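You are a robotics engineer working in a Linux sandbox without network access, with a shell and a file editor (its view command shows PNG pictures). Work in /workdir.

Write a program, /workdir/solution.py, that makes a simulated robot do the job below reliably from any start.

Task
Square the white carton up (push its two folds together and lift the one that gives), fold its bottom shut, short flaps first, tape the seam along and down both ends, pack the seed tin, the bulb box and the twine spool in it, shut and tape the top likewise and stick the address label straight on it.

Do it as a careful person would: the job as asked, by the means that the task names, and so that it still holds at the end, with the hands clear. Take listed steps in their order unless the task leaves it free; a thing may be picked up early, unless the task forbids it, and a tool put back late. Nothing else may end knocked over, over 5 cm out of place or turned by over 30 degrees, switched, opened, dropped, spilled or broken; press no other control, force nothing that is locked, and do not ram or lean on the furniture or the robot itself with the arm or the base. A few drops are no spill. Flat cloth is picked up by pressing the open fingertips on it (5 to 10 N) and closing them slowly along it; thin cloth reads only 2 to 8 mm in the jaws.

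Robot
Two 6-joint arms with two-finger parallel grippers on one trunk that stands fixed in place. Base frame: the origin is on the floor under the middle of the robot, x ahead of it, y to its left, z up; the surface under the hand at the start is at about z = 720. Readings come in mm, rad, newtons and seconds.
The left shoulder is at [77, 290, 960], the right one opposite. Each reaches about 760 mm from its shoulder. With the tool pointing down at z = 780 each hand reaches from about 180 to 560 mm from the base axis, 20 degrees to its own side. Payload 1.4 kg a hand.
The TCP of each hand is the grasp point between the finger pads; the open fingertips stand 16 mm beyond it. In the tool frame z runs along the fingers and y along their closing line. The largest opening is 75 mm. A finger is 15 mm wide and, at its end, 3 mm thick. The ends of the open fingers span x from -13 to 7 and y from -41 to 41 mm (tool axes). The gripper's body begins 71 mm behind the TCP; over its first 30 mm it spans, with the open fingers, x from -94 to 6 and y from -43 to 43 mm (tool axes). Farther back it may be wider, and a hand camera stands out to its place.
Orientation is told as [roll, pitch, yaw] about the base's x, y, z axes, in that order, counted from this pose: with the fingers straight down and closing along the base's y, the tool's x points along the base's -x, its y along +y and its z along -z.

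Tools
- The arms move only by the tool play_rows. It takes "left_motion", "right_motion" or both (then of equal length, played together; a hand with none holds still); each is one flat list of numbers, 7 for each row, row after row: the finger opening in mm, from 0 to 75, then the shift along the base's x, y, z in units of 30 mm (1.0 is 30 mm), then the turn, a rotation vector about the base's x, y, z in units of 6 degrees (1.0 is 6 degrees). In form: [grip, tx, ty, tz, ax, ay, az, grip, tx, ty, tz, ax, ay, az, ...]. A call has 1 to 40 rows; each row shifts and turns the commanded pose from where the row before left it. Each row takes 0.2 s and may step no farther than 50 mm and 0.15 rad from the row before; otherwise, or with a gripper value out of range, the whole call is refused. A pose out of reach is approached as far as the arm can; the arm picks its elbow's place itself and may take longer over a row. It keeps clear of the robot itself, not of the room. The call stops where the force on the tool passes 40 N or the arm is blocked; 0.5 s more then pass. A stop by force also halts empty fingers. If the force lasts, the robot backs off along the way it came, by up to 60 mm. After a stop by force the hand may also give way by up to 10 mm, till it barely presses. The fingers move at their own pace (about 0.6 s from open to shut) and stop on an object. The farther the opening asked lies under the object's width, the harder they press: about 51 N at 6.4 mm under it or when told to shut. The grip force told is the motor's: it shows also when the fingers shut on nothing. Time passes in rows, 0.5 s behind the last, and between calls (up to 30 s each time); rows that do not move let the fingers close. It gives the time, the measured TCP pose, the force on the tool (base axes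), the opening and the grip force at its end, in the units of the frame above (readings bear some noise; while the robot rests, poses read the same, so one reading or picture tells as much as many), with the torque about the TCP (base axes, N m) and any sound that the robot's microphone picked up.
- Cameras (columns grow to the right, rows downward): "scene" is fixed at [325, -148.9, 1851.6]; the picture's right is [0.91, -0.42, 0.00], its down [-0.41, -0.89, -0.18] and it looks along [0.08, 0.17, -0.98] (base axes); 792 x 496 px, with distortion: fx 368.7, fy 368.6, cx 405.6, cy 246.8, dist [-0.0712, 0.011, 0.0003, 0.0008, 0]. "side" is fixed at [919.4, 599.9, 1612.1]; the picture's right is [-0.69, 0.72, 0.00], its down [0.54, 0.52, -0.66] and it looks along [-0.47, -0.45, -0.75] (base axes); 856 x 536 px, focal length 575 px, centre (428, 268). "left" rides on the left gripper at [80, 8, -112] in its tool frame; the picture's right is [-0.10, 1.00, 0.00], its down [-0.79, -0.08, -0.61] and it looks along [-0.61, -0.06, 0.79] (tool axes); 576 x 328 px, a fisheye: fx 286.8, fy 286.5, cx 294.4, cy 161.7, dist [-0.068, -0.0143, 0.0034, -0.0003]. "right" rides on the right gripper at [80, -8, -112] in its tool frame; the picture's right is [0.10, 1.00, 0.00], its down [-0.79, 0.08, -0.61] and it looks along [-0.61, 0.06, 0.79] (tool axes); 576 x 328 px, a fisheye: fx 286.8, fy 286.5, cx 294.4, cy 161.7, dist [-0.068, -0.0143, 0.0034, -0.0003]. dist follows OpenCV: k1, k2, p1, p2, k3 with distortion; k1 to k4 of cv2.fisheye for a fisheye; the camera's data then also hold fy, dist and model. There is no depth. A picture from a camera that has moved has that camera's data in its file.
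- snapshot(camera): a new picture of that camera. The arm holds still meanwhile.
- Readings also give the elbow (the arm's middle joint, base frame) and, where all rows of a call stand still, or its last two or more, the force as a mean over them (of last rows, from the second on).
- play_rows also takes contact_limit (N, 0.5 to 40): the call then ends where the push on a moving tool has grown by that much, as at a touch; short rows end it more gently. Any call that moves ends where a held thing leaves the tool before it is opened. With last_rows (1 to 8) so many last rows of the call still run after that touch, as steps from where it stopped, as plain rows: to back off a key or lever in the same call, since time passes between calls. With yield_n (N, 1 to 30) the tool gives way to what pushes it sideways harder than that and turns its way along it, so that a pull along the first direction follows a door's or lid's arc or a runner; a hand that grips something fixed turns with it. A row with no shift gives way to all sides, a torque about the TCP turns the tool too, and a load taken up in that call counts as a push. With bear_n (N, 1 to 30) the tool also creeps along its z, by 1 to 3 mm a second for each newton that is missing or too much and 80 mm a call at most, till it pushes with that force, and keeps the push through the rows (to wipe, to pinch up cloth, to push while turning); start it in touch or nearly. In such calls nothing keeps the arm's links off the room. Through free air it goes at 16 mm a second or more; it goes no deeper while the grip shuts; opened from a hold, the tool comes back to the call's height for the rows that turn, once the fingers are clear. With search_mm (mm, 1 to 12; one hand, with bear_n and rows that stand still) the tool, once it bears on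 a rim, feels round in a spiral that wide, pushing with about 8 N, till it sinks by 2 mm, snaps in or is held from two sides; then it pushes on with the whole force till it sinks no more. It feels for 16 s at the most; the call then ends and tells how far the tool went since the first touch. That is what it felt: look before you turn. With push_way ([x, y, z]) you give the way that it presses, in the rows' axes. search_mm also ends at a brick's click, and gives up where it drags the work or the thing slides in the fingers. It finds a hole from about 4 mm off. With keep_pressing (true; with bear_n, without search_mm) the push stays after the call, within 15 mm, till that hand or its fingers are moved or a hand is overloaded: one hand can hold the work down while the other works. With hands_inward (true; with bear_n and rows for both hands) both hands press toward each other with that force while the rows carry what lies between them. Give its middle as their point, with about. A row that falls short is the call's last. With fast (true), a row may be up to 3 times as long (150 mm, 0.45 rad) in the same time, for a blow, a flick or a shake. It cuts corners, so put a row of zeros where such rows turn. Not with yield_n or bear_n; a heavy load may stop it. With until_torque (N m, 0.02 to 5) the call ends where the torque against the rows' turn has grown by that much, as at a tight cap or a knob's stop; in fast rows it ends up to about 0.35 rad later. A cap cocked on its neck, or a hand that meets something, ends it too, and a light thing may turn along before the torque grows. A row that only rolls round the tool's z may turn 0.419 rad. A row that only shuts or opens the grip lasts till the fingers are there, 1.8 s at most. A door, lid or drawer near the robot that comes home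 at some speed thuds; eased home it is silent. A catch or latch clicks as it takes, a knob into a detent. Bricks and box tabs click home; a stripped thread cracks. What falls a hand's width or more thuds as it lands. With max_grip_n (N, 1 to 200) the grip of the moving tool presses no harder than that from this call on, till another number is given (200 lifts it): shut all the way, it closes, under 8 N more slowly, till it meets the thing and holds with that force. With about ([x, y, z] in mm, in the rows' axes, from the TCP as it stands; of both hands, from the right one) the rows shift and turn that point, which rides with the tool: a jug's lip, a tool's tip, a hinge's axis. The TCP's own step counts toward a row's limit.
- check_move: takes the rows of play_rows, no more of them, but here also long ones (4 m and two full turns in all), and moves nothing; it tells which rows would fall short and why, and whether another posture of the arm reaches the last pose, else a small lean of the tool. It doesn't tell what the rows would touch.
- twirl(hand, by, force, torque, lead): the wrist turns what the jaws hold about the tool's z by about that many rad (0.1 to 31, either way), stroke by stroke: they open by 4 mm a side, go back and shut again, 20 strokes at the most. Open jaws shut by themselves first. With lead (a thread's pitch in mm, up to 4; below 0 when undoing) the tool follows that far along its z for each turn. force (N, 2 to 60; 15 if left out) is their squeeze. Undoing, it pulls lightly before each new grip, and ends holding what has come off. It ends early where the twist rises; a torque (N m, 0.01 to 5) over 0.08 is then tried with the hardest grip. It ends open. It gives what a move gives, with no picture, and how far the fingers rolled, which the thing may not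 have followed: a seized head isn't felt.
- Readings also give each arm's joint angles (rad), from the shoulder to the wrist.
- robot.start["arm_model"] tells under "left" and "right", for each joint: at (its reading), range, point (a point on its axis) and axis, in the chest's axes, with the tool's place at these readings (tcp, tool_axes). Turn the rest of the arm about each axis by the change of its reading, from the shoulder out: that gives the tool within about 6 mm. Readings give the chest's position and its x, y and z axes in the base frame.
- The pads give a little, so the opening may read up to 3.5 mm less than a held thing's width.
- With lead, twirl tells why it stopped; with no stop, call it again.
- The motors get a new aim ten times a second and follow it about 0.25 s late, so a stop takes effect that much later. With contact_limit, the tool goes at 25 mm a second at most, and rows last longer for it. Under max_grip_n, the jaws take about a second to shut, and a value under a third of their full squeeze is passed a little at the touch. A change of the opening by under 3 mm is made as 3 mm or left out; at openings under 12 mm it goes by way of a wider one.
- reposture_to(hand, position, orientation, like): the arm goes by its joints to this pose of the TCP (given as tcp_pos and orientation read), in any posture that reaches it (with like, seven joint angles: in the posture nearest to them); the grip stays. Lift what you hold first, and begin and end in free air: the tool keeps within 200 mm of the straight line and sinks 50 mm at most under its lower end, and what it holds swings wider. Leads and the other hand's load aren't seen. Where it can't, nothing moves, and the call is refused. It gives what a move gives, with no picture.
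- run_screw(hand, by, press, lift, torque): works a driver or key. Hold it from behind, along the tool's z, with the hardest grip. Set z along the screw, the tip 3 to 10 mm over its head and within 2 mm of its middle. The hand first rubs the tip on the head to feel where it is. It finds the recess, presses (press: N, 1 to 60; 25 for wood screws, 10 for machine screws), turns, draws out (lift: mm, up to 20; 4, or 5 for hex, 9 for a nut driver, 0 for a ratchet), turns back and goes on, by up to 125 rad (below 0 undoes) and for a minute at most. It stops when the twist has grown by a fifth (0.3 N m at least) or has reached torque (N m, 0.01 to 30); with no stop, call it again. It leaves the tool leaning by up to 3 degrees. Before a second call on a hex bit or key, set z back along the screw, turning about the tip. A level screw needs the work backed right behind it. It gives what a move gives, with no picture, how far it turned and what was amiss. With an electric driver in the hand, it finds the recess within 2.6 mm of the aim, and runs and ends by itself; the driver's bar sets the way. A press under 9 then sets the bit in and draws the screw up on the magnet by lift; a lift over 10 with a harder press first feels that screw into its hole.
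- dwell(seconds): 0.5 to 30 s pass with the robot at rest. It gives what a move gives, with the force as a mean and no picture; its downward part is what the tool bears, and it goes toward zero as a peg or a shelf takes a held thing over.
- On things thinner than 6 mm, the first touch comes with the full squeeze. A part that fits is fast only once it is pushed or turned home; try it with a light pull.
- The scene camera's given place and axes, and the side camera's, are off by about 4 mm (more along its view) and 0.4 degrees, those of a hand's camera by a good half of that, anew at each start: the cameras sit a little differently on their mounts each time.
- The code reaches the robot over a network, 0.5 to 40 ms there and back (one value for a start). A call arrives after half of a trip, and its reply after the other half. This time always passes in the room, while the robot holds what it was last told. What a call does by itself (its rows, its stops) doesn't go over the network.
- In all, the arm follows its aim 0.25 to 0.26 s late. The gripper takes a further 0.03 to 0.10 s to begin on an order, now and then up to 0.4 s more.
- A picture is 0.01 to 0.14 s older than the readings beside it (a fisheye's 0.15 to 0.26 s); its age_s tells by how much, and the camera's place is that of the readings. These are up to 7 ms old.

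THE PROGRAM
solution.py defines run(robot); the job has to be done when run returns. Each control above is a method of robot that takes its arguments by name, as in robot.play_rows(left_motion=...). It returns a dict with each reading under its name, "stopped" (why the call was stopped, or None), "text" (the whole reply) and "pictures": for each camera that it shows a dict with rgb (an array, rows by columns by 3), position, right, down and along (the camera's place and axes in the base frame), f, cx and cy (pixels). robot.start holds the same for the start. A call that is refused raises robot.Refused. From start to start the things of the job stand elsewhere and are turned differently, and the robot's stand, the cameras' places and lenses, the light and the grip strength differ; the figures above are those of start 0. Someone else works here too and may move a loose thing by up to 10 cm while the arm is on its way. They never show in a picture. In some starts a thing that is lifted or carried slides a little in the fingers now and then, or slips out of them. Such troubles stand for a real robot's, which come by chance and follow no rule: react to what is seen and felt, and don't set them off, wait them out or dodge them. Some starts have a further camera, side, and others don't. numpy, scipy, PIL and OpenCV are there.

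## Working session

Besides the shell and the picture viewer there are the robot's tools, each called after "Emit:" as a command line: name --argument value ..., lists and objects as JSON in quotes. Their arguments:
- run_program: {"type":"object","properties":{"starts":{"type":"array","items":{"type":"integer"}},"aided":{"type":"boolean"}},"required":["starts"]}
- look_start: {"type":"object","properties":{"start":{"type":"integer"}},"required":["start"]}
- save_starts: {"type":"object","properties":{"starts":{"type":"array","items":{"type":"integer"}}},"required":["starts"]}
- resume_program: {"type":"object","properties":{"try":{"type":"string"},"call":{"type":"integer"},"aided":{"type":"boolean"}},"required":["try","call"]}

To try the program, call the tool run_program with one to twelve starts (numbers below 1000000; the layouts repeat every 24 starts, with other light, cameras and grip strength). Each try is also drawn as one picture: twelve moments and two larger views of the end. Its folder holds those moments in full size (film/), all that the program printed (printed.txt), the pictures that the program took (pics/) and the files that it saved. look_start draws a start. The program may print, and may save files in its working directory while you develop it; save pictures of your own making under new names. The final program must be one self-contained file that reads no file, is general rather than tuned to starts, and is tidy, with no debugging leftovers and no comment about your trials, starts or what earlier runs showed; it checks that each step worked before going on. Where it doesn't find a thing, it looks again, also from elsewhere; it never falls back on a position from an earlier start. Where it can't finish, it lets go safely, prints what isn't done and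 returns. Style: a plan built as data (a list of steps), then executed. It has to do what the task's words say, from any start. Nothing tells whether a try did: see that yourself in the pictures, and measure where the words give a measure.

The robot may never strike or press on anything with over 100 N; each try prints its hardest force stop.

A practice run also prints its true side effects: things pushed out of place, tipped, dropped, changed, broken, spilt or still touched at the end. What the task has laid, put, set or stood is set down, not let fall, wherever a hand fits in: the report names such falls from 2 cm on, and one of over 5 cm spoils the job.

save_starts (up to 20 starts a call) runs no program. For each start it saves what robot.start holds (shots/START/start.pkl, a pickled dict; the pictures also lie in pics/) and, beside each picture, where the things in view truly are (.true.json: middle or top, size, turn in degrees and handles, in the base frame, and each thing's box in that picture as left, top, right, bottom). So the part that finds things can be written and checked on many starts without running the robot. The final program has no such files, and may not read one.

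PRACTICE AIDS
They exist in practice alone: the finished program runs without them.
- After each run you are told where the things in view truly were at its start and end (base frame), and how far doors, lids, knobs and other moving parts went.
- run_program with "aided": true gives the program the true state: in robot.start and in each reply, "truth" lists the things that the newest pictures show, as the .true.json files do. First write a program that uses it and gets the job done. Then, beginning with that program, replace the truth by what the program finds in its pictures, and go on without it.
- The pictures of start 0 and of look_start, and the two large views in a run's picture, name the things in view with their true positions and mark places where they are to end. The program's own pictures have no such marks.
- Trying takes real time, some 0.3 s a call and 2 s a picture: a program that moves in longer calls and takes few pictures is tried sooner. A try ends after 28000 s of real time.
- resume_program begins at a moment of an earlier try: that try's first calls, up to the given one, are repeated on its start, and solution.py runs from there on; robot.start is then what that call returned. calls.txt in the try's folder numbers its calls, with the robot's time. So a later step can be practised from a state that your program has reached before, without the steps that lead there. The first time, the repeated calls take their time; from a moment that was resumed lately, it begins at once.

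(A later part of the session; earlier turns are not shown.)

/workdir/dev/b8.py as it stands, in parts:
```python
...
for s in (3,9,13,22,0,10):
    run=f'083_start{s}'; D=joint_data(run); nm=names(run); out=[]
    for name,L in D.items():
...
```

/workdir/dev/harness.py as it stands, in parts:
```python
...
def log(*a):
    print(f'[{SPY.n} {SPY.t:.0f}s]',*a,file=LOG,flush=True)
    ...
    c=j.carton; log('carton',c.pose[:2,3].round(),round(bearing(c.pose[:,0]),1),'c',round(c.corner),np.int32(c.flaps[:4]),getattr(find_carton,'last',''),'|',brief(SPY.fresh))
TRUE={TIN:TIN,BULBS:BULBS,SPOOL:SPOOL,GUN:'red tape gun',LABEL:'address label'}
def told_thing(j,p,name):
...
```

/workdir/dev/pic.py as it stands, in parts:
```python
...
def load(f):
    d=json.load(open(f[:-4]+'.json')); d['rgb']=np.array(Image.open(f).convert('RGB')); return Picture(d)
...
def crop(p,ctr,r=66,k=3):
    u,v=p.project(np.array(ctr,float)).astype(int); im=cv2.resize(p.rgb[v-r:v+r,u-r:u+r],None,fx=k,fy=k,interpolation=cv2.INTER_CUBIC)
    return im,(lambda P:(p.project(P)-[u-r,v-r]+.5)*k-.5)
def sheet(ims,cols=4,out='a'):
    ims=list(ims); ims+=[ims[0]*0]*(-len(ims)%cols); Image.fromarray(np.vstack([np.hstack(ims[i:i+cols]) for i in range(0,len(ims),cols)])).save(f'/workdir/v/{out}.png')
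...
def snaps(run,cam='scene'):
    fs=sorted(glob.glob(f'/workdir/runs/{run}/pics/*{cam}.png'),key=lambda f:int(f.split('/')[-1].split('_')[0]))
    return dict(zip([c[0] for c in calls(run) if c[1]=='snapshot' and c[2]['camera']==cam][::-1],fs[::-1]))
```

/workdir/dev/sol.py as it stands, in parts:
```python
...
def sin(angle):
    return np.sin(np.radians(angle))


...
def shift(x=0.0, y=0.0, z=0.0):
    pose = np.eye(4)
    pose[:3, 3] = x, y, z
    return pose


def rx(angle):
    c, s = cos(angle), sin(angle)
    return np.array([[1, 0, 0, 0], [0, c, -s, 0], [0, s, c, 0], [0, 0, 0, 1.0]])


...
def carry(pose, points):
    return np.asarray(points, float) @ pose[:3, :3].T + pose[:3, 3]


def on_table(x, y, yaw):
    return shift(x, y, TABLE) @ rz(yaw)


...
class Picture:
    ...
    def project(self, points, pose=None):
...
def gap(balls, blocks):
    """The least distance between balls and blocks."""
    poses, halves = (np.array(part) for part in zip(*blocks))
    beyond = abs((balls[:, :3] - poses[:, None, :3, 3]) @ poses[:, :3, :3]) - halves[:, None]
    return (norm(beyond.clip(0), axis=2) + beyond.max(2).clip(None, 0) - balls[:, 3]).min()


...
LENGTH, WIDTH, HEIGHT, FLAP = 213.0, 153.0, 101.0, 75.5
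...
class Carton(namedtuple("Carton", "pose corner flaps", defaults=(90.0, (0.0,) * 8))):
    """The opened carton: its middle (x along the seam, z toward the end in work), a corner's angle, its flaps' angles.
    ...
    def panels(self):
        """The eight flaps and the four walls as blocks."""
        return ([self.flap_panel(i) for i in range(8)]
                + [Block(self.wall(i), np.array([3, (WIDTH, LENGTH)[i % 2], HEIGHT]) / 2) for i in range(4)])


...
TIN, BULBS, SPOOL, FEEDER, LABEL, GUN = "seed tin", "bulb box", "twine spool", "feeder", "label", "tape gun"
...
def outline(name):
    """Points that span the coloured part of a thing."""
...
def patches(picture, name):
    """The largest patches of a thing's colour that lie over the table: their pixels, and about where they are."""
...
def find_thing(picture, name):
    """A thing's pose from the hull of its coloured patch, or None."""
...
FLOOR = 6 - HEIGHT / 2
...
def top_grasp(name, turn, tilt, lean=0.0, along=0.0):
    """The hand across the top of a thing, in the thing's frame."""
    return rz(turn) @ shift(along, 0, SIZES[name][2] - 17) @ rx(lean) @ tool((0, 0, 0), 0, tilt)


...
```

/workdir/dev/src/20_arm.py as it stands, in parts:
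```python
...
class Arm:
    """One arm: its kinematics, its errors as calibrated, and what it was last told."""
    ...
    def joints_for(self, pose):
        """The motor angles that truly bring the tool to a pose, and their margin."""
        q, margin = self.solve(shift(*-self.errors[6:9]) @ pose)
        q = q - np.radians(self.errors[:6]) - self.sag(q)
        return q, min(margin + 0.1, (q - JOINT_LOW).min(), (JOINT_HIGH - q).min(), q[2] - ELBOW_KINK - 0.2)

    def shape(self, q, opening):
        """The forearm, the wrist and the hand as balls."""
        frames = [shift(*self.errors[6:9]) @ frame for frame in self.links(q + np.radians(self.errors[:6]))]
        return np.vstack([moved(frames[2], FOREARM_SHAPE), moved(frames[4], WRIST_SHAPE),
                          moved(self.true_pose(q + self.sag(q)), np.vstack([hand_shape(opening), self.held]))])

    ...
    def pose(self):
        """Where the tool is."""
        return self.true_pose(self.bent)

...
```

```bash
cd /workdir && dev/lg 083_start9 2 4 | cut -c1-150; dev/tr 083_start9 58 72 | cut -c1-80 | tr '\n' ';'; cat > dev/s12.py <<'E'
from s11 import *
L=Arm('left',1)
for place in ((440,-25,40),(440,-25,48)):
    c=Carton(shift(z=HEIGHT/2)@on_table(*place),90,(0,)*4+(90,)*4); P=[p for i,p in enumerate(c.panels()) if not 4<=i<8]
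    def hand(s,up,across,lean,tilt,turn): return c.pose@shift(s,across,FLOOR+up+26*abs(sin(lean)))@rx(lean)@top_grasp(SPOOL,turn,tilt)
    res=[]
    for s,across,lean,tilt,turn in product((-50,-58),(0,-10,-20),(0,-6,-12,-16),(-18,-22,-26),(0,10,20)):
        Q=[L.joints_for(hand(s,up,across,lean,tilt,turn)) for up in (0,30,55)]
        res.append((round(min(gap(L.shape(q,60),P) for q,m in Q)),round(100*min(m for q,m in Q)),s,across,lean,tilt,turn))
    for lean in (0,-6,-12,-16): print(place,lean,sorted([r for r in res if r[4]==lean],key=lambda r:-min(r[0],r[1]))[:3])
    print([[round(100*L.joints_for(hand(-55,up,-15,l,-22,0))[1]) for l in (-12,-18,-24,-30)] for up in (110,205)])
E
cd dev && python3 s12.py
```

```text
[63] == 2
[64] see [551 -481] 1 | bulb box [549 -481 740] y-179.0
[71] TROUBLE the bulb box is not in the fingers ['make_room:1304', 'shift_thing:1287', 'pick:1271', 'close_on:1251']
[77] see [455 -462] 3 | bulb box [453 -461 740] y-177.0
[78] == 3
[79] see [462 -376] 84 | seed tin [460 -376 734] y-94.0
[80] == 4
59 calibrate_arms 8 r [332 -122 889] lag[5 0 4] w75;62 calibrate_arms 12 r [218 -540 995] lag[-4 1 -2] w75;65 pick 5 r [503 -483 836] lag[0 1 3] w75;68 close_on 3 r [539 -485 777] lag[-2 3 -5] w75;70 close_on 5 r [541 -484 742] lag[4 2 1] w75;71 close_on 8 r [545 -485 743] lag[-1 3 0] w0;(440, -25, 40) 0 [(3, 39, -50, -10, 0, -18, 20), (3, 42, -50, -10, 0, -22, 20), (3, 40, -58, -10, 0, -22, 20)]
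(440, -25, 40) -6 [(6, 57, -50, -10, -6, -18, 10), (5, 40, -50, -20, -6, -18, 20), (5, 57, -58, -10, -6, -22, 10)]
(440, -25, 40) -12 [(6, 63, -50, -10, -12, -18, 0), (6, 59, -50, -20, -12, -18, 10), (5, 61, -58, -10, -12, -22, 0)]
(440, -25, 40) -16 [(7, 71, -58, -20, -16, -22, 0), (5, 69, -50, -20, -16, -22, 0), (4, 73, -50, -20, -16, -18, 0)]
[[41, 62, 80, 80], [-7, 25, 47, 66]]
(440, -25, 48) 0 [(3, 26, -50, -10, 0, -22, 20), (3, 24, -58, -10, 0, -22, 20), (2, 24, -50, -10, 0, -18, 20)]
(440, -25, 48) -6 [(6, 43, -50, -10, -6, -18, 10), (5, 24, -50, -20, -6, -18, 20), (4, 46, -50, -10, -6, -22, 10)]
(440, -25, 48) -12 [(6, 62, -50, -10, -12, -18, 0), (6, 62, -50, -20, -12, -18, 0), (6, 43, -50, -20, -12, -18, 10)]
(440, -25, 48) -16 [(8, 65, -50, -20, -16, -22, 0), (8, 63, -58, -20, -16, -22, 0), (4, 62, -50, -20, -16, -18, 0)]
[[53, 64, 64, 64], [14, 38, 59, 64]]
```

```bash
cd /workdir && cat > dev/b9.py <<'E'
from pic import *
import re
ims=[]; data=[]
for s in (3,0,9,10,13,22):
    run=f'083_start{s}'; S=snaps(run)
    ns=[(int(l[1:].split()[0]),l) for l in open(f'/workdir/runs/{run}/log.txt') if '] see' in l and 'red tape' in l]
    for n,l in ns[1:2]+ns[-1:]:
        p=load(S[n]); g=find_thing(p,GUN); print(s,n,round(find_thing.last,1),end='; ')
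    im,px=crop(p,carry(g,[-150,40,30]),50,3)
    for q in px(carry(g,outline(GUN))): cv2.circle(im,tuple(np.int32(q)),1,(0,255,255),-1)
    u,v=p.project(carry(g,[-150,40,30])).astype(int)
    for pix,_ in patches(p,GUN): cv2.polylines(im,[cv2.convexHull(np.int32((pix-[u-50,v-50]+.5)*3))],True,(255,255,0))
    ims.append(im)
sheet(ims[:4],4)
E
cd dev && python3 b9.py
```

```text
3 509 3.0; 3 610 3.2; 0 313 3.0; 0 340 3.1; 9 239 1.7; 10 309 2.5; 10 340 2.7; 13 221 2.2; 22 225 2.8; 
```

View /workdir/v/a.png

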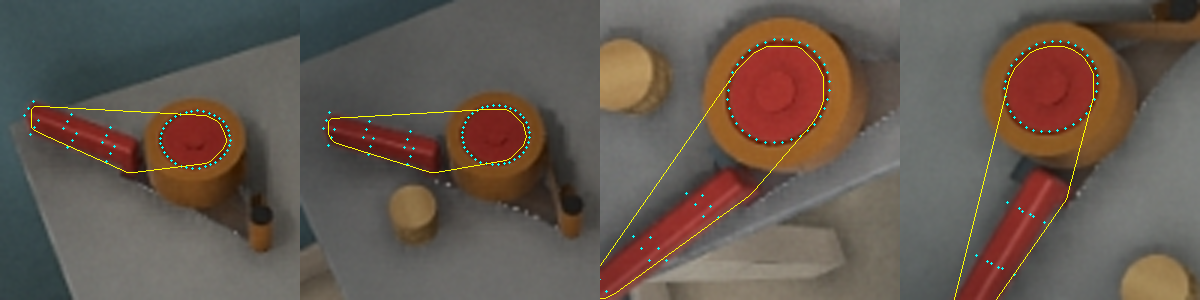

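```bash
cd /workdir && wc -l dev/src/* && cat dev/src/00_head* dev/src/10_camera* dev/src/15_shapes*
```

```text
   97 dev/src/00_head.py
   60 dev/src/10_camera.py
  101 dev/src/15_shapes.py
  393 dev/src/20_arm.py
  126 dev/src/30_flat.py
  111 dev/src/35_things.py
  136 dev/src/40_carton.py
   97 dev/src/50_job.py
  745 dev/src/55_steps.py
 1866 total
"""Set up a flat carton, pack it, tape it shut and label it, with two soft-jointed arms.

Lengths are in mm and angles in degrees (joint angles in rad). A pose is a 4 x 4 matrix.
"""
import re
from collections import namedtuple
from contextlib import suppress
from functools import lru_cache
from itertools import product

import cv2
import numpy as np
from scipy import ndimage
from scipy.optimize import least_squares
from scipy.spatial.distance import cdist
from scipy.spatial.transform import Rotation

TABLE = 720.0
X, Y, Z = np.eye(3)
inverse = np.linalg.inv
norm = np.linalg.norm


class Failed(Exception):
    """A step did not work."""


# ---------------------------------------------------------------- geometry

def unit(vector):
    vector = np.asarray(vector, float)
    return vector / (norm(vector, axis=-1, keepdims=True) + 1e-12)


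def wrap(angle, period=360.0):
    return (angle + period / 2) % period - period / 2


def sin(angle):
    return np.sin(np.radians(angle))


def cos(angle):
    return np.cos(np.radians(angle))


def bearing(vector):
    return np.degrees(np.arctan2(vector[1], vector[0]))


def shift(x=0.0, y=0.0, z=0.0):
    pose = np.eye(4)
    pose[:3, 3] = x, y, z
    return pose


def rx(angle):
    c, s = cos(angle), sin(angle)
    return np.array([[1, 0, 0, 0], [0, c, -s, 0], [0, s, c, 0], [0, 0, 0, 1.0]])


def ry(angle):
    c, s = cos(angle), sin(angle)
    return np.array([[c, 0, s, 0], [0, 1, 0, 0], [-s, 0, c, 0], [0, 0, 0, 1.0]])


def rz(angle):
    c, s = cos(angle), sin(angle)
    return np.array([[c, -s, 0, 0], [s, c, 0, 0], [0, 0, 1, 0], [0, 0, 0, 1.0]])


def twist(six):
    """The pose made of a shift and a rotation vector."""
    pose = shift(*six[:3])
    pose[:3, :3] = cv2.Rodrigues(np.radians(np.asarray(six[3:], float)))[0]
    return pose


def nudged(pose, six):
    """The pose shifted, and turned about its own origin, in the base's axes."""
    result = shift(*(pose[:3, 3] + six[:3]))
    result[:3, :3] = twist(six)[:3, :3] @ pose[:3, :3]
    return result


def difference(start, end):
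    """The six numbers that nudge one pose onto the other."""
    turn = Rotation.from_matrix(end[:3, :3] @ start[:3, :3].T).as_rotvec(degrees=True)
    return np.r_[end[:3, 3] - start[:3, 3], turn]


def carry(pose, points):
    return np.asarray(points, float) @ pose[:3, :3].T + pose[:3, 3]


def on_table(x, y, yaw):
    return shift(x, y, TABLE) @ rz(yaw)
# ---------------------------------------------------------------- pictures

class Picture:
    """An image together with its camera's lens and pose."""

    def __init__(self, data, pose=None):
        self.rgb = np.asarray(data["rgb"], np.uint8)
        self.grey = cv2.GaussianBlur(self.rgb.astype(np.float32).mean(2), (0, 0), 0.7)
        self.focal = np.array([data["f"], data.get("fy", data["f"])])
        self.centre = np.array([data["cx"], data["cy"]])
        self.fisheye = data.get("model") == "fisheye"
        self.dist = np.r_[data.get("dist", []), np.zeros(5)]
        self.usable = np.ones(self.grey.shape, np.uint8)
        if pose is None:
            pose = np.eye(4)
            pose[:3] = np.stack([data[key] for key in ("right", "down", "along", "position")], 1)
        self.pose = pose

    def project(self, points, pose=None):
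        x, y, z = np.moveaxis(carry(inverse(self.pose if pose is None else pose), points), -1, 0)
        k = self.dist
        if self.fisheye:
            radius = np.maximum(np.hypot(x, y), 1e-9)
            angle = np.minimum(np.arctan2(radius, z), 1.6)
            gain = angle * np.polyval([k[3], k[2], k[1], k[0], 1], angle ** 2) / radius
            u, v = x * gain, y * gain
        else:
            x, y = x / np.maximum(z, 1), y / np.maximum(z, 1)
            r2 = x * x + y * y
            gain = np.polyval([k[4], k[1], k[0], 1], r2)
            u = x * gain + 2 * k[2] * x * y + k[3] * (r2 + 2 * x * x)
            v = y * gain + 2 * k[3] * x * y + k[2] * (r2 + 2 * y * y)
        return np.stack([u, v], -1) * self.focal + self.centre

    def colours(self, points):
        """The colours seen at a grid of points; black where the picture has none."""
        pixels = self.project(points).astype(np.float32)
        seen = cv2.remap(self.usable, pixels, None, cv2.INTER_NEAREST)
        return cv2.remap(self.rgb, pixels, None, cv2.INTER_LINEAR) * seen[..., None]

    def profiles(self, points, along, outward, reach, pose=None, image=None):
        """Brightness across edges, in quarter-pixel steps, with its pixels and normals."""
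        middle = self.project(points, pose)
        tangent = unit(self.project(points + along, pose) - middle)
        normal = tangent[:, ::-1] * [1, -1]
        normal *= np.sign(((self.project(points + outward, pose) - middle) * normal).sum(1))[:, None]
        pixels = middle[:, None] + normal[:, None] * np.arange(-reach, reach + 0.01, 0.25)[:, None]
        image = self.grey if image is None else image
        values = np.mean([read_at(image, pixels + step * tangent[:, None]) for step in (-2.4, -0.8, 0.8, 2.4)], 0)
        return values, pixels, normal, read_at(self.usable, pixels, 0).min(1) > 0


def read_at(image, pixels, order=1):
    return ndimage.map_coordinates(image, [pixels[..., 1], pixels[..., 0]], order=order)


def grid(pose, xs, ys):
    """Points in the pose's xy plane, as rows along x."""
    x, y = np.meshgrid(xs, ys)
    return carry(pose, np.stack([x, y, np.zeros_like(x)], -1))
# ---------------------------------------------------------------- shapes

Block = namedtuple("Block", "pose half")


def block(pose, xs, ys, zs):
    """The block that spans these ranges in the pose's frame."""
    spans = np.array([xs, ys, zs], float)
    return Block(pose @ shift(*spans.mean(1)), abs(spans[:, 1] - spans[:, 0]) / 2)


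def beads(start, end, count):
    """Balls (x, y, z, radius) in a row."""
    return np.linspace(start, end, count)


def moved(pose, balls):
    return np.c_[carry(pose, balls[:, :3]), balls[:, 3]]


def gap(balls, blocks):
    """The least distance between balls and blocks."""
    poses, halves = (np.array(part) for part in zip(*blocks))
    beyond = abs((balls[:, :3] - poses[:, None, :3, 3]) @ poses[:, :3, :3]) - halves[:, None]
    return (norm(beyond.clip(0), axis=2) + beyond.max(2).clip(None, 0) - balls[:, 3]).min()


def apart(balls, others):
    return (cdist(balls[:, :3], others[:, :3]) - balls[:, 3:] - others[:, 3]).min()


FOREARM_SHAPE = np.vstack([(0, 0, 0, 50), beads((40, 0, 55, 38), (245, 0, 60, 38), 6)])
WRIST_SHAPE = np.array([(0, 0, 0, 35), (0, 0, 60, 33), *((24 * cos(a), 24 * sin(a), 85, 9) for a in range(0, 360, 30))])


@lru_cache
def hand_shape(opening):
    """The hand as balls in the tool frame."""
    parts = [beads((-44, 0, -112, 33), (-44, 0, -166, 36), 3), beads((-10, 0, -121, 7), (70, 0, -121, 8), 6),
             beads((87, -8, -121, 14), (87, 8, -121, 14), 2)]
    parts += [beads((-80, y, z, 15), (-8, y, z, 15), 5) for y in (-30, 0, 30) for z in (-72, -90)]
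    for s in (1, -1):
        parts.append(beads((-58, s * (58 - opening / 3), -76, 7), (-30, s * (58 - opening / 3), -76, 7), 3))
        for edge in ([(3, 14, 2), (3, 4, 3), (3, -8, 3), (1, -22, 5), (-3, -40, 9), (-6, -56, 12)],
                     [(-3, 14, 2), (-10, 6, 3), (-21, -9, 3), (-31, -27, 6), (-42, -45, 9), (-60, -56, 12)]):
            parts.append([(x, s * (opening / 2 + r), z, r) for x, z, r in edge])
    return np.vstack(parts)


LENGTH, WIDTH, HEIGHT, FLAP = 213.0, 153.0, 101.0, 75.5
FAR, LEFT, NEAR, RIGHT = range(4)
SHUT = 90.0


class Carton(namedtuple("Carton", "pose corner flaps", defaults=(90.0, (0.0,) * 8))):
    """The opened carton: its middle (x along the seam, z toward the end in work), a corner's angle, its flaps' angles.

    The sides are numbered round z from +x; flaps 0 to 3 are at the end in work, 4 to 7 at the other.
    """

    def wall(self, side):
        """The middle of a wall, x outward."""
        frame = self.pose @ rz(180 * (side // 2))
        if side % 2:
            return frame @ rz(self.corner) @ shift(WIDTH / 2) @ rz(90 - self.corner)
        return frame @ shift(LENGTH / 2) @ rz(self.corner - 90)

    def flap(self, index, angle=None):
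        """The middle of a flap's crease, x out of its outer face, z toward its edge."""
        angle = self.flaps[index] if angle is None else angle
        return self.wall(index % 4) @ rx(180 * (index // 4)) @ shift(z=HEIGHT / 2 - 3.5 * (1 - index % 2)) @ ry(-angle)

    @property
    def seam(self):
        return self.pose @ shift(z=HEIGHT / 2)

    def folded(self, angles):
        return self._replace(flaps=tuple(angles.get(i, angle) for i, angle in enumerate(self.flaps)))

    def sheared(self, corner):
        """With another corner angle; lying on its side, it stays on the table."""
        rise = (sin(corner) - sin(self.corner)) * WIDTH / 2 * abs(self.pose[2, 1])
        return self._replace(pose=shift(z=rise) @ self.pose, corner=corner)

    def flap_panel(self, index, angle=None):
        half = (WIDTH, LENGTH)[index % 2] / 2 - 3
        return block(self.flap(index, angle), (-1.5, 1.5), (-half, half), (0, FLAP))

    def panels(self):
        """The eight flaps and the four walls as blocks."""
        return ([self.flap_panel(i) for i in range(8)]
                + [Block(self.wall(i), np.array([3, (WIDTH, LENGTH)[i % 2], HEIGHT]) / 2) for i in range(4)])


# The tape gun's frame: in the middle of its roller, x from the handle to the nose, y toward the roll,
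# z along the roller (up, as the gun lies).
ROLLER, HANDLE, HUB = 12.0, 33.3, np.array([-105.0, 58.0, 0.0])
GUN_SHAPE = np.vstack(
    [beads((-280, HANDLE, 0, 17), (-170, HANDLE, 0, 17), 7), [(*HUB, 30)]]
    + [beads((0, 0, z, 12), (-60, 25, z, 12), 5) for z in (-17, 0, 17)]
    + [[(*HUB + [41 * cos(a), 41 * sin(a), z], 14) for a in range(0, 360, 30)] for z in (-15, 15)])
```

```bash
cd /workdir && cat dev/src/20_arm*
```

```text
# ---------------------------------------------------------------- arms

JOINT_LOW = np.array([-2.583, -1.536, 0.035, -1.536, 0.035, -2.059])
JOINT_HIGH = np.array([3.019, 2.059, 3.054, 1.536, 3.107, 2.059])
UPPER_ARM, FOREARM, ELBOW_KINK = 264.0, np.hypot(245, 60), np.arctan2(60, 245)
FLANGE = shift(166.3, 0, -44) @ ry(90)
STIFFNESS = np.array([80.0, 80, 80, 10, 10, 10])          # of the motors, N m / rad
GIVE = np.radians([0.07, 0.07, 0.08, 0.55, 0.55, 0.55])   # behind the motors, rad / N m
BACKLASH = np.radians([0.15, 0, 0, 0, 0.1, 0.12])
FRICTION = np.radians([0.35, 0.35, 0.35, 0.85, 0.85, 0.7])  # how far each joint stays behind its command
GEARING = np.radians([0.14, 0.135, 0.16, 0.4, 0.4, 0.4])  # how much farther for each N m that it bears
DROOP = np.radians([0.1, 0.2, 0.2, 0.05, 0.1, 0.05])
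LEAD = np.array([0, 0, 0, 0.7, 0.4, 0.4])                 # rows by which the wrist trails the other joints
FINGERTIP = 16.0
PARKED = np.array([-1.0, -0.25, 1.95, 0.95, 1.57, 0.0])


def tool(tip, heading=0.0, tilt=0.0, roll=0.0):
    """The hand with its fingertips at a point, tilted from upright to point toward a heading."""
    return shift(*tip) @ rz(heading) @ ry(-tilt) @ rz(roll) @ ry(180) @ shift(z=-FINGERTIP)


# What an arm does in one leg: where to (a pose or joint angles), the finger opening, the push at the end.
Order = namedtuple("Order", "to grip push", defaults=(None, None, (0, 0, 0)))
# One moment of a leg: the joint angles, the way in which each joint goes, the push, the finger opening.
Stage = namedtuple("Stage", "q way push grip")


class Arm:
    """One arm: its kinematics, its errors as calibrated, and what it was last told."""

    def __init__(self, name, side):
        self.name, self.side = name, side
        self.base = np.array([60, 300 * side, 960.0])
        self.mount = shift(79.55, 7.75 * side, -112) @ rz(5.6 * side) @ ry(-37.8) @ rz(90)
        self.errors = np.zeros(15)      # joint zeros, the base's place, the camera's mount
        self.friction = FRICTION
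        self.trim = np.zeros((2, 6))    # friction and bias beyond the usual, at the present place
        self.unload()
        self.push = np.zeros(3)
        self.grip = 75.0
        self.way = np.zeros(6)          # the direction in which each joint last moved
        self.aim = self.sent = self.joints = self.width = self.force = None

    def unload(self):
        self.load = (0.0, np.zeros(3))  # weight in N and its place in the tool frame
        self.held = np.zeros((0, 4))    # the shape of what the hand holds
        self.taken = None               # its name, the place it came from, and the grasp
        self.point = Z * FINGERTIP      # where pushes act, in the tool frame

    def links(self, q):
        """The frames of the six joints and of the tool."""
        a, s = np.degrees(q), self.side
        frames = [shift(*self.base) @ rz(-s * a[0])]
        for step in (shift(20) @ ry(a[1]), shift(z=UPPER_ARM) @ ry(a[2] - 90), shift(245, 0, 60) @ ry(a[3]),
                     shift(74) @ rz(s * (a[4] - 90)), rx(-s * a[5]), FLANGE):
            frames.append(frames[-1] @ step)
        return frames

    def solve(self, pose):
        """Nominal joint angles for a pose, and their margin to the limits (negative: out of reach)."""
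        wrist = carry(pose, [-44, 0, -166.3]) - self.base
        yaw = bearing(wrist)
        fingers = (rz(-yaw) @ pose)[:3, 2]
        pitch = np.radians(wrap(bearing([fingers[0], -fingers[2]]) - 60) + 60)
        swing = np.arcsin(np.clip(fingers[1], -1, 1))
        out, up = norm(wrist[:2]) - 20 - 74 * np.cos(pitch), wrist[2] + 74 * np.sin(pitch)
        bend = (out ** 2 + up ** 2 - UPPER_ARM ** 2 - FOREARM ** 2) / (2 * UPPER_ARM * FOREARM)
        elbow = np.arccos(np.clip(bend, -1, 0.995))
        shoulder = np.arctan2(out, up) - np.arctan2(FOREARM * np.sin(elbow), UPPER_ARM + FOREARM * np.cos(elbow))
        rest = (rz(yaw) @ ry(np.degrees(pitch)) @ rz(np.degrees(swing))).T @ pose @ ry(-90)
        q = np.array([-self.side * np.radians(yaw), shoulder, elbow + ELBOW_KINK,
                      pitch + np.pi / 2 - shoulder - elbow - ELBOW_KINK, np.pi / 2 + self.side * swing,
                      -self.side * np.arctan2(rest[2, 1], rest[1, 1])])
        return q, min((q - JOINT_LOW).min(), (JOINT_HIGH - q).min(), 2 * (0.98 - bend))

    def jacobian(self, frames, point):
        """How a point of the tool moves with each joint, in m / rad."""
        axes = np.array([-self.side * frames[0][:3, 2], frames[1][:3, 1], frames[2][:3, 1], frames[3][:3, 1],
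                         self.side * frames[4][:3, 2], -self.side * frames[5][:3, 0]])
        return np.cross(axes, point - np.array([frame[:3, 3] for frame in frames[:6]])) / 1000

    def load_torque(self, frames):
        return -self.load[0] * self.jacobian(frames, carry(frames[6], self.load[1]))[:, 2]

    def sag(self, q):
        """How far gravity bends each joint beyond its motor's reading."""
        frames = self.links(q)
        torque = self.load_torque(frames)
        for weight, link, place in ((12, 2, (0, 0, 0)), (6, 3, (0, 0, 0)), (5, 4, (0, 0, 0)), (7, 6, (-40, 0, -105))):
            torque[:link] -= weight * self.jacobian(frames, carry(frames[link], place))[:link, 2]
        return torque * GIVE

    def true_pose(self, bent, errors=None):
        errors = self.errors if errors is None else errors
        return shift(*errors[6:9]) @ self.links(bent + np.radians(errors[:6]))[6]

    def camera_pose(self, bent, errors=None):
        errors = self.errors if errors is None else errors
        return self.true_pose(bent, errors) @ nudged(self.mount, errors[9:15])

    def joints_for(self, pose):
        """The motor angles that truly bring the tool to a pose, and their margin."""
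        q, margin = self.solve(shift(*-self.errors[6:9]) @ pose)
        q = q - np.radians(self.errors[:6]) - self.sag(q)
        return q, min(margin + 0.1, (q - JOINT_LOW).min(), (JOINT_HIGH - q).min(), q[2] - ELBOW_KINK - 0.2)

    def shape(self, q, opening):
        """The forearm, the wrist and the hand as balls."""
        frames = [shift(*self.errors[6:9]) @ frame for frame in self.links(q + np.radians(self.errors[:6]))]
        return np.vstack([moved(frames[2], FOREARM_SHAPE), moved(frames[4], WRIST_SHAPE),
                          moved(self.true_pose(q + self.sag(q)), np.vstack([hand_shape(opening), self.held]))])

    @property
    def bent(self):
        return self.joints + self.sag(self.joints) - BACKLASH * self.way

    @property
    def pose(self):
        """Where the tool is."""
        return self.true_pose(self.bent)

    @property
    def goal(self):
        """Where the tool was last sent."""
        return self.true_pose(self.aim + self.sag(self.aim))

    @property
    def parked(self):
        return norm(self.aim - PARKED) < 0.01

    @property
    def tip(self):
        return carry(self.pose, self.point)

    @property
    def lag(self):
        """How far the fingertips are held back from their goal."""
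        return carry(self.goal, self.point) - self.tip

    def view(self, target, heading, tilt, roll, distance):
        """The pose from which the hand's camera sees a point just ahead of the fingers."""
        hand = tool((0, 0, 0), heading, tilt, roll)
        eye = target - hand[:3, :3] @ unit([-0.42, 0, 0.9]) * distance
        return shift(*(eye - (hand @ self.mount)[:3, 3])) @ hand

    def ease(self, poses, opening, blocks):
        """How easily the arm takes some poses: the least of its room in mm and its joints' margin in 0.01 rad."""
        joints, margins = zip(*map(self.joints_for, poses))
        if min(margins) < 0:
            return 100 * min(margins) - 10
        return min(100 * min(margins), *(gap(self.shape(q, opening), blocks) for q in joints))

    def choose(self, options, poses, opening, blocks, enough=14):
        """The first option whose poses come easily enough, or else the easiest."""
        best = (-np.inf, None)
        for option in options:
            best = max(best, (self.ease(poses(option), opening, blocks), option), key=lambda pair: pair[0])
            if best[0] >= enough:
                break
        if best[0] < -18:
            raise Failed(f"the {self.name} hand has no reach or no room")
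        return best[1]

    def route(self, end, opening, blocks, other):
        """Eleven sets of joint angles that lead to others, clear of blocks and the other arm."""
        chance = np.random.default_rng(0)

        def room(q):
            balls = self.shape(q, opening)
            return min(gap(balls, blocks), apart(balls, other) - 10, norm(balls[7, :2] - self.base[:2]) - 70)

        def escape(q):
            """Short steps from a tight place into the open."""
            way = [q]
            for _ in range(4):
                if room(q) < 38:
                    steps = q + unit(chance.normal(size=(40, 6))) * [0.08, 0.08, 0.08, 0.12, 0.12, 0.1]
                    q = max([q, *steps.clip(JOINT_LOW + 0.03, JOINT_HIGH - 0.03)],
                            key=lambda step: room(step) + room((way[-1] + step) / 2))
                way.append(q)
            return way
        out, back = escape(self.aim), escape(end)
        wanted, best = min(36, room(out[-1]), room(back[-1])) - 4, (-np.inf, None)
        for spread in np.linspace(0, 0.7, 200):
            via = chance.normal(size=6) * [0.7, 0.7, 0.7, 0.7, 0.7, 1] - [0, 0.8, 0.2, 0, 0, 0]
            via = np.clip((out[-1] + back[-1]) / 2 + spread * via, JOINT_LOW + [0.2, 0.2, 0.6, 0.1, 0.2, 0.1], JOINT_HIGH - 0.15)
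            least = wanted
            for part, q in product(np.linspace(0.07, 1, 12), (out[-1], back[-1])):
                least = min(least, room(q + (via - q) * part))
                if least <= best[0]:
                    break
            else:
                best = least, via
                if least == wanted:
                    break
        if best[0] < min(8, wanted - 8):
            raise Failed(f"the {self.name} arm finds no free way")
        return np.array([*out, best[1], *back[::-1]])

    def leg(self, start, target, count):
        """Joint angles along a straight leg to a pose, or to other joint angles."""
        parts = np.arange(1, count + 1) / count
        if target.ndim == 1:
            return [start + (target - start) * part for part in parts]
        origin = self.true_pose(start + self.sag(start))
        whole = difference(origin, target)
        path = [self.joints_for(nudged(origin, whole * part)) for part in parts]
        if min(margin for _, margin in path) < -0.12:
            raise Failed(f"the {self.name} hand cannot reach {target[:3, 3].round()}")
        return [q for q, _ in path]

    def command(self, stage):
        """The pose to ask for so that the joints, against friction and load, come to their angles and give a push."""
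        frames = self.links(stage.q)
        torque = self.jacobian(frames, carry(frames[6], self.point)) @ stage.push
        friction = self.friction + self.trim[0] + GEARING * abs(torque - self.sag(stage.q) / GIVE)
        q = stage.q + friction * stage.way + self.trim[1] - DROOP + (torque - self.load_torque(frames)) / STIFFNESS
        return self.links(np.clip(q, JOINT_LOW + 0.01, JOINT_HIGH - 0.01))[6]

    def slackened(self, stage):
        """The stage with friction bearing part of the load, where the command is far enough off to seem blocked."""
        frames = self.links(stage.q)
        if self.load[0] < 2 or norm((self.command(stage) - frames[6])[:3, 3]) < 42:
            return stage
        return stage._replace(way=0.4 * np.sign(self.load_torque(frames).round(2)))

    def follow(self, order, count):
        """The stages of one leg; the first only takes up the friction."""
        path = np.array([self.aim] + self.leg(self.aim, self.aim if order.to is None else order.to, count))
        pushes = np.linspace(self.push, self.push if order.to is None else order.push, count + 1)
        steps = np.diff(path, axis=0)
        self.aim, self.push = path[-1], pushes[-1]
        self.grip = self.grip if order.grip is None else float(order.grip)
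        stages = []
        for q, came, goes, push in zip(path, [steps[0], *steps], [0, *steps[1:], 0], pushes):
            self.way = np.clip(self.way + came / np.radians(0.15), -1, 1)
            stages.append(Stage(q + LEAD * goes, self.way, push, self.grip))
        return stages

    def learn(self):
        """Trim the commands by what the joints lack of their aim, and set out for the rest."""
        lack = np.clip(self.aim - self.joints, -0.015, 0.015)
        lack *= abs(lack) > 0.0015
        self.trim = np.clip(self.trim + [lack * self.way / 2, lack * abs(self.way) / 2], -0.012, 0.012)
        self.way = np.where(lack, np.sign(lack), self.way)

    def duration(self, order, speed):
        """The rows that a leg needs."""
        rows = 0 if order.grip is None else abs(order.grip - self.grip) / 25
        if order.to is not None:
            whole = difference(self.goal, order.to if order.to.ndim == 2 else self.true_pose(order.to))
            rows = max(rows, max(norm(whole[:3]), 3 * norm(whole[3:])) / (0.2 * speed))
        return int(np.ceil(rows))


class Rig:
    """Both arms and the cameras."""

    def __init__(self, robot):
        self.robot = robot
        self.heard = ""
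        self.left, self.right = self.arms = Arm("left", 1), Arm("right", -1)
        self.read(robot.start)
        for arm in self.arms:
            arm.aim, arm.sent = arm.joints, arm.links(arm.joints)[6]

    def read(self, reply):
        for arm in self.arms:
            arm.joints = np.delete(reply[arm.name + "_joint angles"], 2)
            arm.width = reply[arm.name + "_width"]
            arm.force = np.array(reply[arm.name + "_ft_force"])
        self.heard += reply.get("heard") or ""
        return reply

    def wait(self, seconds=0.5):
        self.read(self.robot.dwell(seconds=seconds))

    def send(self, arm, q):
        """Command joint angles by an absolute order, so that the arm's command is known."""
        pose = arm.links(q)[6]
        angles = Rotation.from_matrix((pose @ ry(180))[:3, :3]).as_euler("xyz")
        with suppress(self.robot.Refused):
            self.read(self.robot.reposture_to(hand=arm.name, position=pose[:3, 3].tolist(), orientation=angles.tolist(),
                                              like=np.insert(q, 2, 0).tolist()))
        arm.sent = pose

    def anchor(self, arm, q):
        self.send(arm, q)
        arm.aim, arm.way, arm.push = q, np.zeros(6), np.zeros(3)

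    def move(self, *legs, speed=150.0, **options):
        """Play legs one after another.

        A leg maps arms to an Order or just its target, and may set its own "speed" in mm/s or least "rows".
        """
        moving = [arm for arm in self.arms if any(arm in leg for leg in legs)]
        stages = [stage for leg in legs for stage in self.stages(moving, leg, leg.get("speed", speed), leg is legs[0])]
        hitches = 0
        while stages:
            rows, numbers = self.call_rows(moving, stages)
            motions = {arm.name + "_motion": rows[:, i].ravel().tolist() for i, arm in enumerate(moving)}
            reply = self.read(self.robot.play_rows(**motions, **options))
            last = re.search(r"(?:out of reach|stopped in).*?row (\d+)", reply["text"])
            reached = numbers[int(last[1]) - 1 if last else -1]
            hitches += bool(last)
            if reply["stopped"] or hitches > 3:
                for arm, stage in zip(moving, stages[reached]):
                    arm.grip = stage.grip
                for arm in self.arms:
                    self.anchor(arm, arm.joints)
                raise Failed(reply["stopped"] or "a pose is out of reach")
            for arm, stage in zip(moving, stages[reached]) if last else ():
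                self.send(arm, arm.solve(arm.command(stage))[0])
            stages = stages[reached + 1:]

    @staticmethod
    def stages(moving, leg, speed, from_rest):
        """The stages of one leg for all moving arms, whose aims are brought up to date."""
        orders = [leg.get(arm, Order()) for arm in moving]
        orders = [order if isinstance(order, Order) else Order(order) for order in orders]
        count = max(leg.get("rows", 1), *(arm.duration(order, speed) for arm, order in zip(moving, orders)))
        ways = np.array([arm.way for arm in moving])
        stages = list(zip(*(arm.follow(order, count) for arm, order in zip(moving, orders))))
        turning = abs(ways - [stage.way for stage in stages[0]]).max() > 1
        return stages if from_rest or turning else stages[1:]

    @staticmethod
    def call_rows(moving, stages):
        """The rows of one call, for as many stages as fit in, and the number of the stage that each row belongs to."""
        rows, numbers = [], []

        def add(stage):
            steps = np.array([difference(arm.sent, arm.command(own)) for arm, own in zip(moving, stage)])
            parts = int(max(norm(steps[:, :3], axis=1).max() / 49, norm(steps[:, 3:], axis=1).max() / 8.5)) + 1
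            rows.extend([np.c_[[own.grip for own in stage], steps / parts / [30, 30, 30, 6, 6, 6]]] * parts)
            numbers.extend([number] * parts)
            for arm, step in zip(moving, steps):
                arm.sent = nudged(arm.sent, step)
        for number, stage in enumerate(stages):
            add(stage)
            if len(rows) >= 32:
                break
        slack = [arm.slackened(own) for arm, own in zip(moving, stage)]
        if any(a is not b for a, b in zip(slack, stage)):
            for ending in (stage, stage, slack):
                add(ending)
        return np.array(rows), numbers

    def travel(self, orders, blocks, speed=240.0):
        """Take hands through free air by their joints, together where they keep apart."""
        ways = {arm: np.tile(arm.aim, (11, 1)) for arm in self.arms}
        for arm, order in orders.items():
            other, arm.trim = self.arms[arm is self.left], np.zeros((2, 6))
            end = order.to if order.to.ndim == 1 else arm.joints_for(order.to)[0]
            ways[arm] = arm.route(end.clip(JOINT_LOW + 0.03, JOINT_HIGH - 0.03), max(arm.grip, order.grip or 0), blocks,
                                  other.shape(ways[other][-1], other.grip))
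        sweeps = [[arm.shape(q, 75) for q in np.linspace(way[:-1], way[1:], 5, axis=1).reshape(-1, 6)]
                  for arm, way in ways.items()]
        distances = [apart(*pair) for pair in zip(*sweeps)]
        together = min(distances) >= min(40, distances[0], distances[-1]) - 2
        for group in [orders] if together else [[arm] for arm in orders]:
            self.move(*({arm: Order(ways[arm][i], orders[arm].grip if i > 4 else None) for arm in group}
                        for i in range(1, 11) if i == 5 or any((ways[arm][i] != ways[arm][i - 1]).any() for arm in group)),
                      speed=speed)

    def shut(self, force, *arms):
        self.move({**{arm: Order(grip=0) for arm in arms}, "rows": 6}, max_grip_n=force)

    def settle(self, *arms, within=1.2):
        """Bring hands that hang in free air closer to their goals."""
        for _ in range(4):
            self.wait()
            off = [arm for arm in arms if norm(arm.lag) > within]
            if not off:
                return
            for arm in off:
                arm.learn()
            self.move({arm: Order() for arm in off})

    def touch(self, arm, pose, force):
        """Land the fingertips gently, then press; tell how much higher than planned they rest."""
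        self.move({arm: shift(z=15) @ pose}, {arm: shift(z=-2) @ pose, "speed": 25}, {arm: Order(pose, push=-force * Z), "rows": 3})
        return -arm.lag[2]

    def scene(self):
        return Picture(self.robot.snapshot(camera="scene")["pictures"]["scene"])

    def glance(self, *arms):
        """Pictures from hand cameras, once the arms have come to rest."""
        self.wait()
        return [Picture(self.robot.snapshot(camera=arm.name)["pictures"][arm.name], arm.camera_pose(arm.bent))
                for arm in arms]
```

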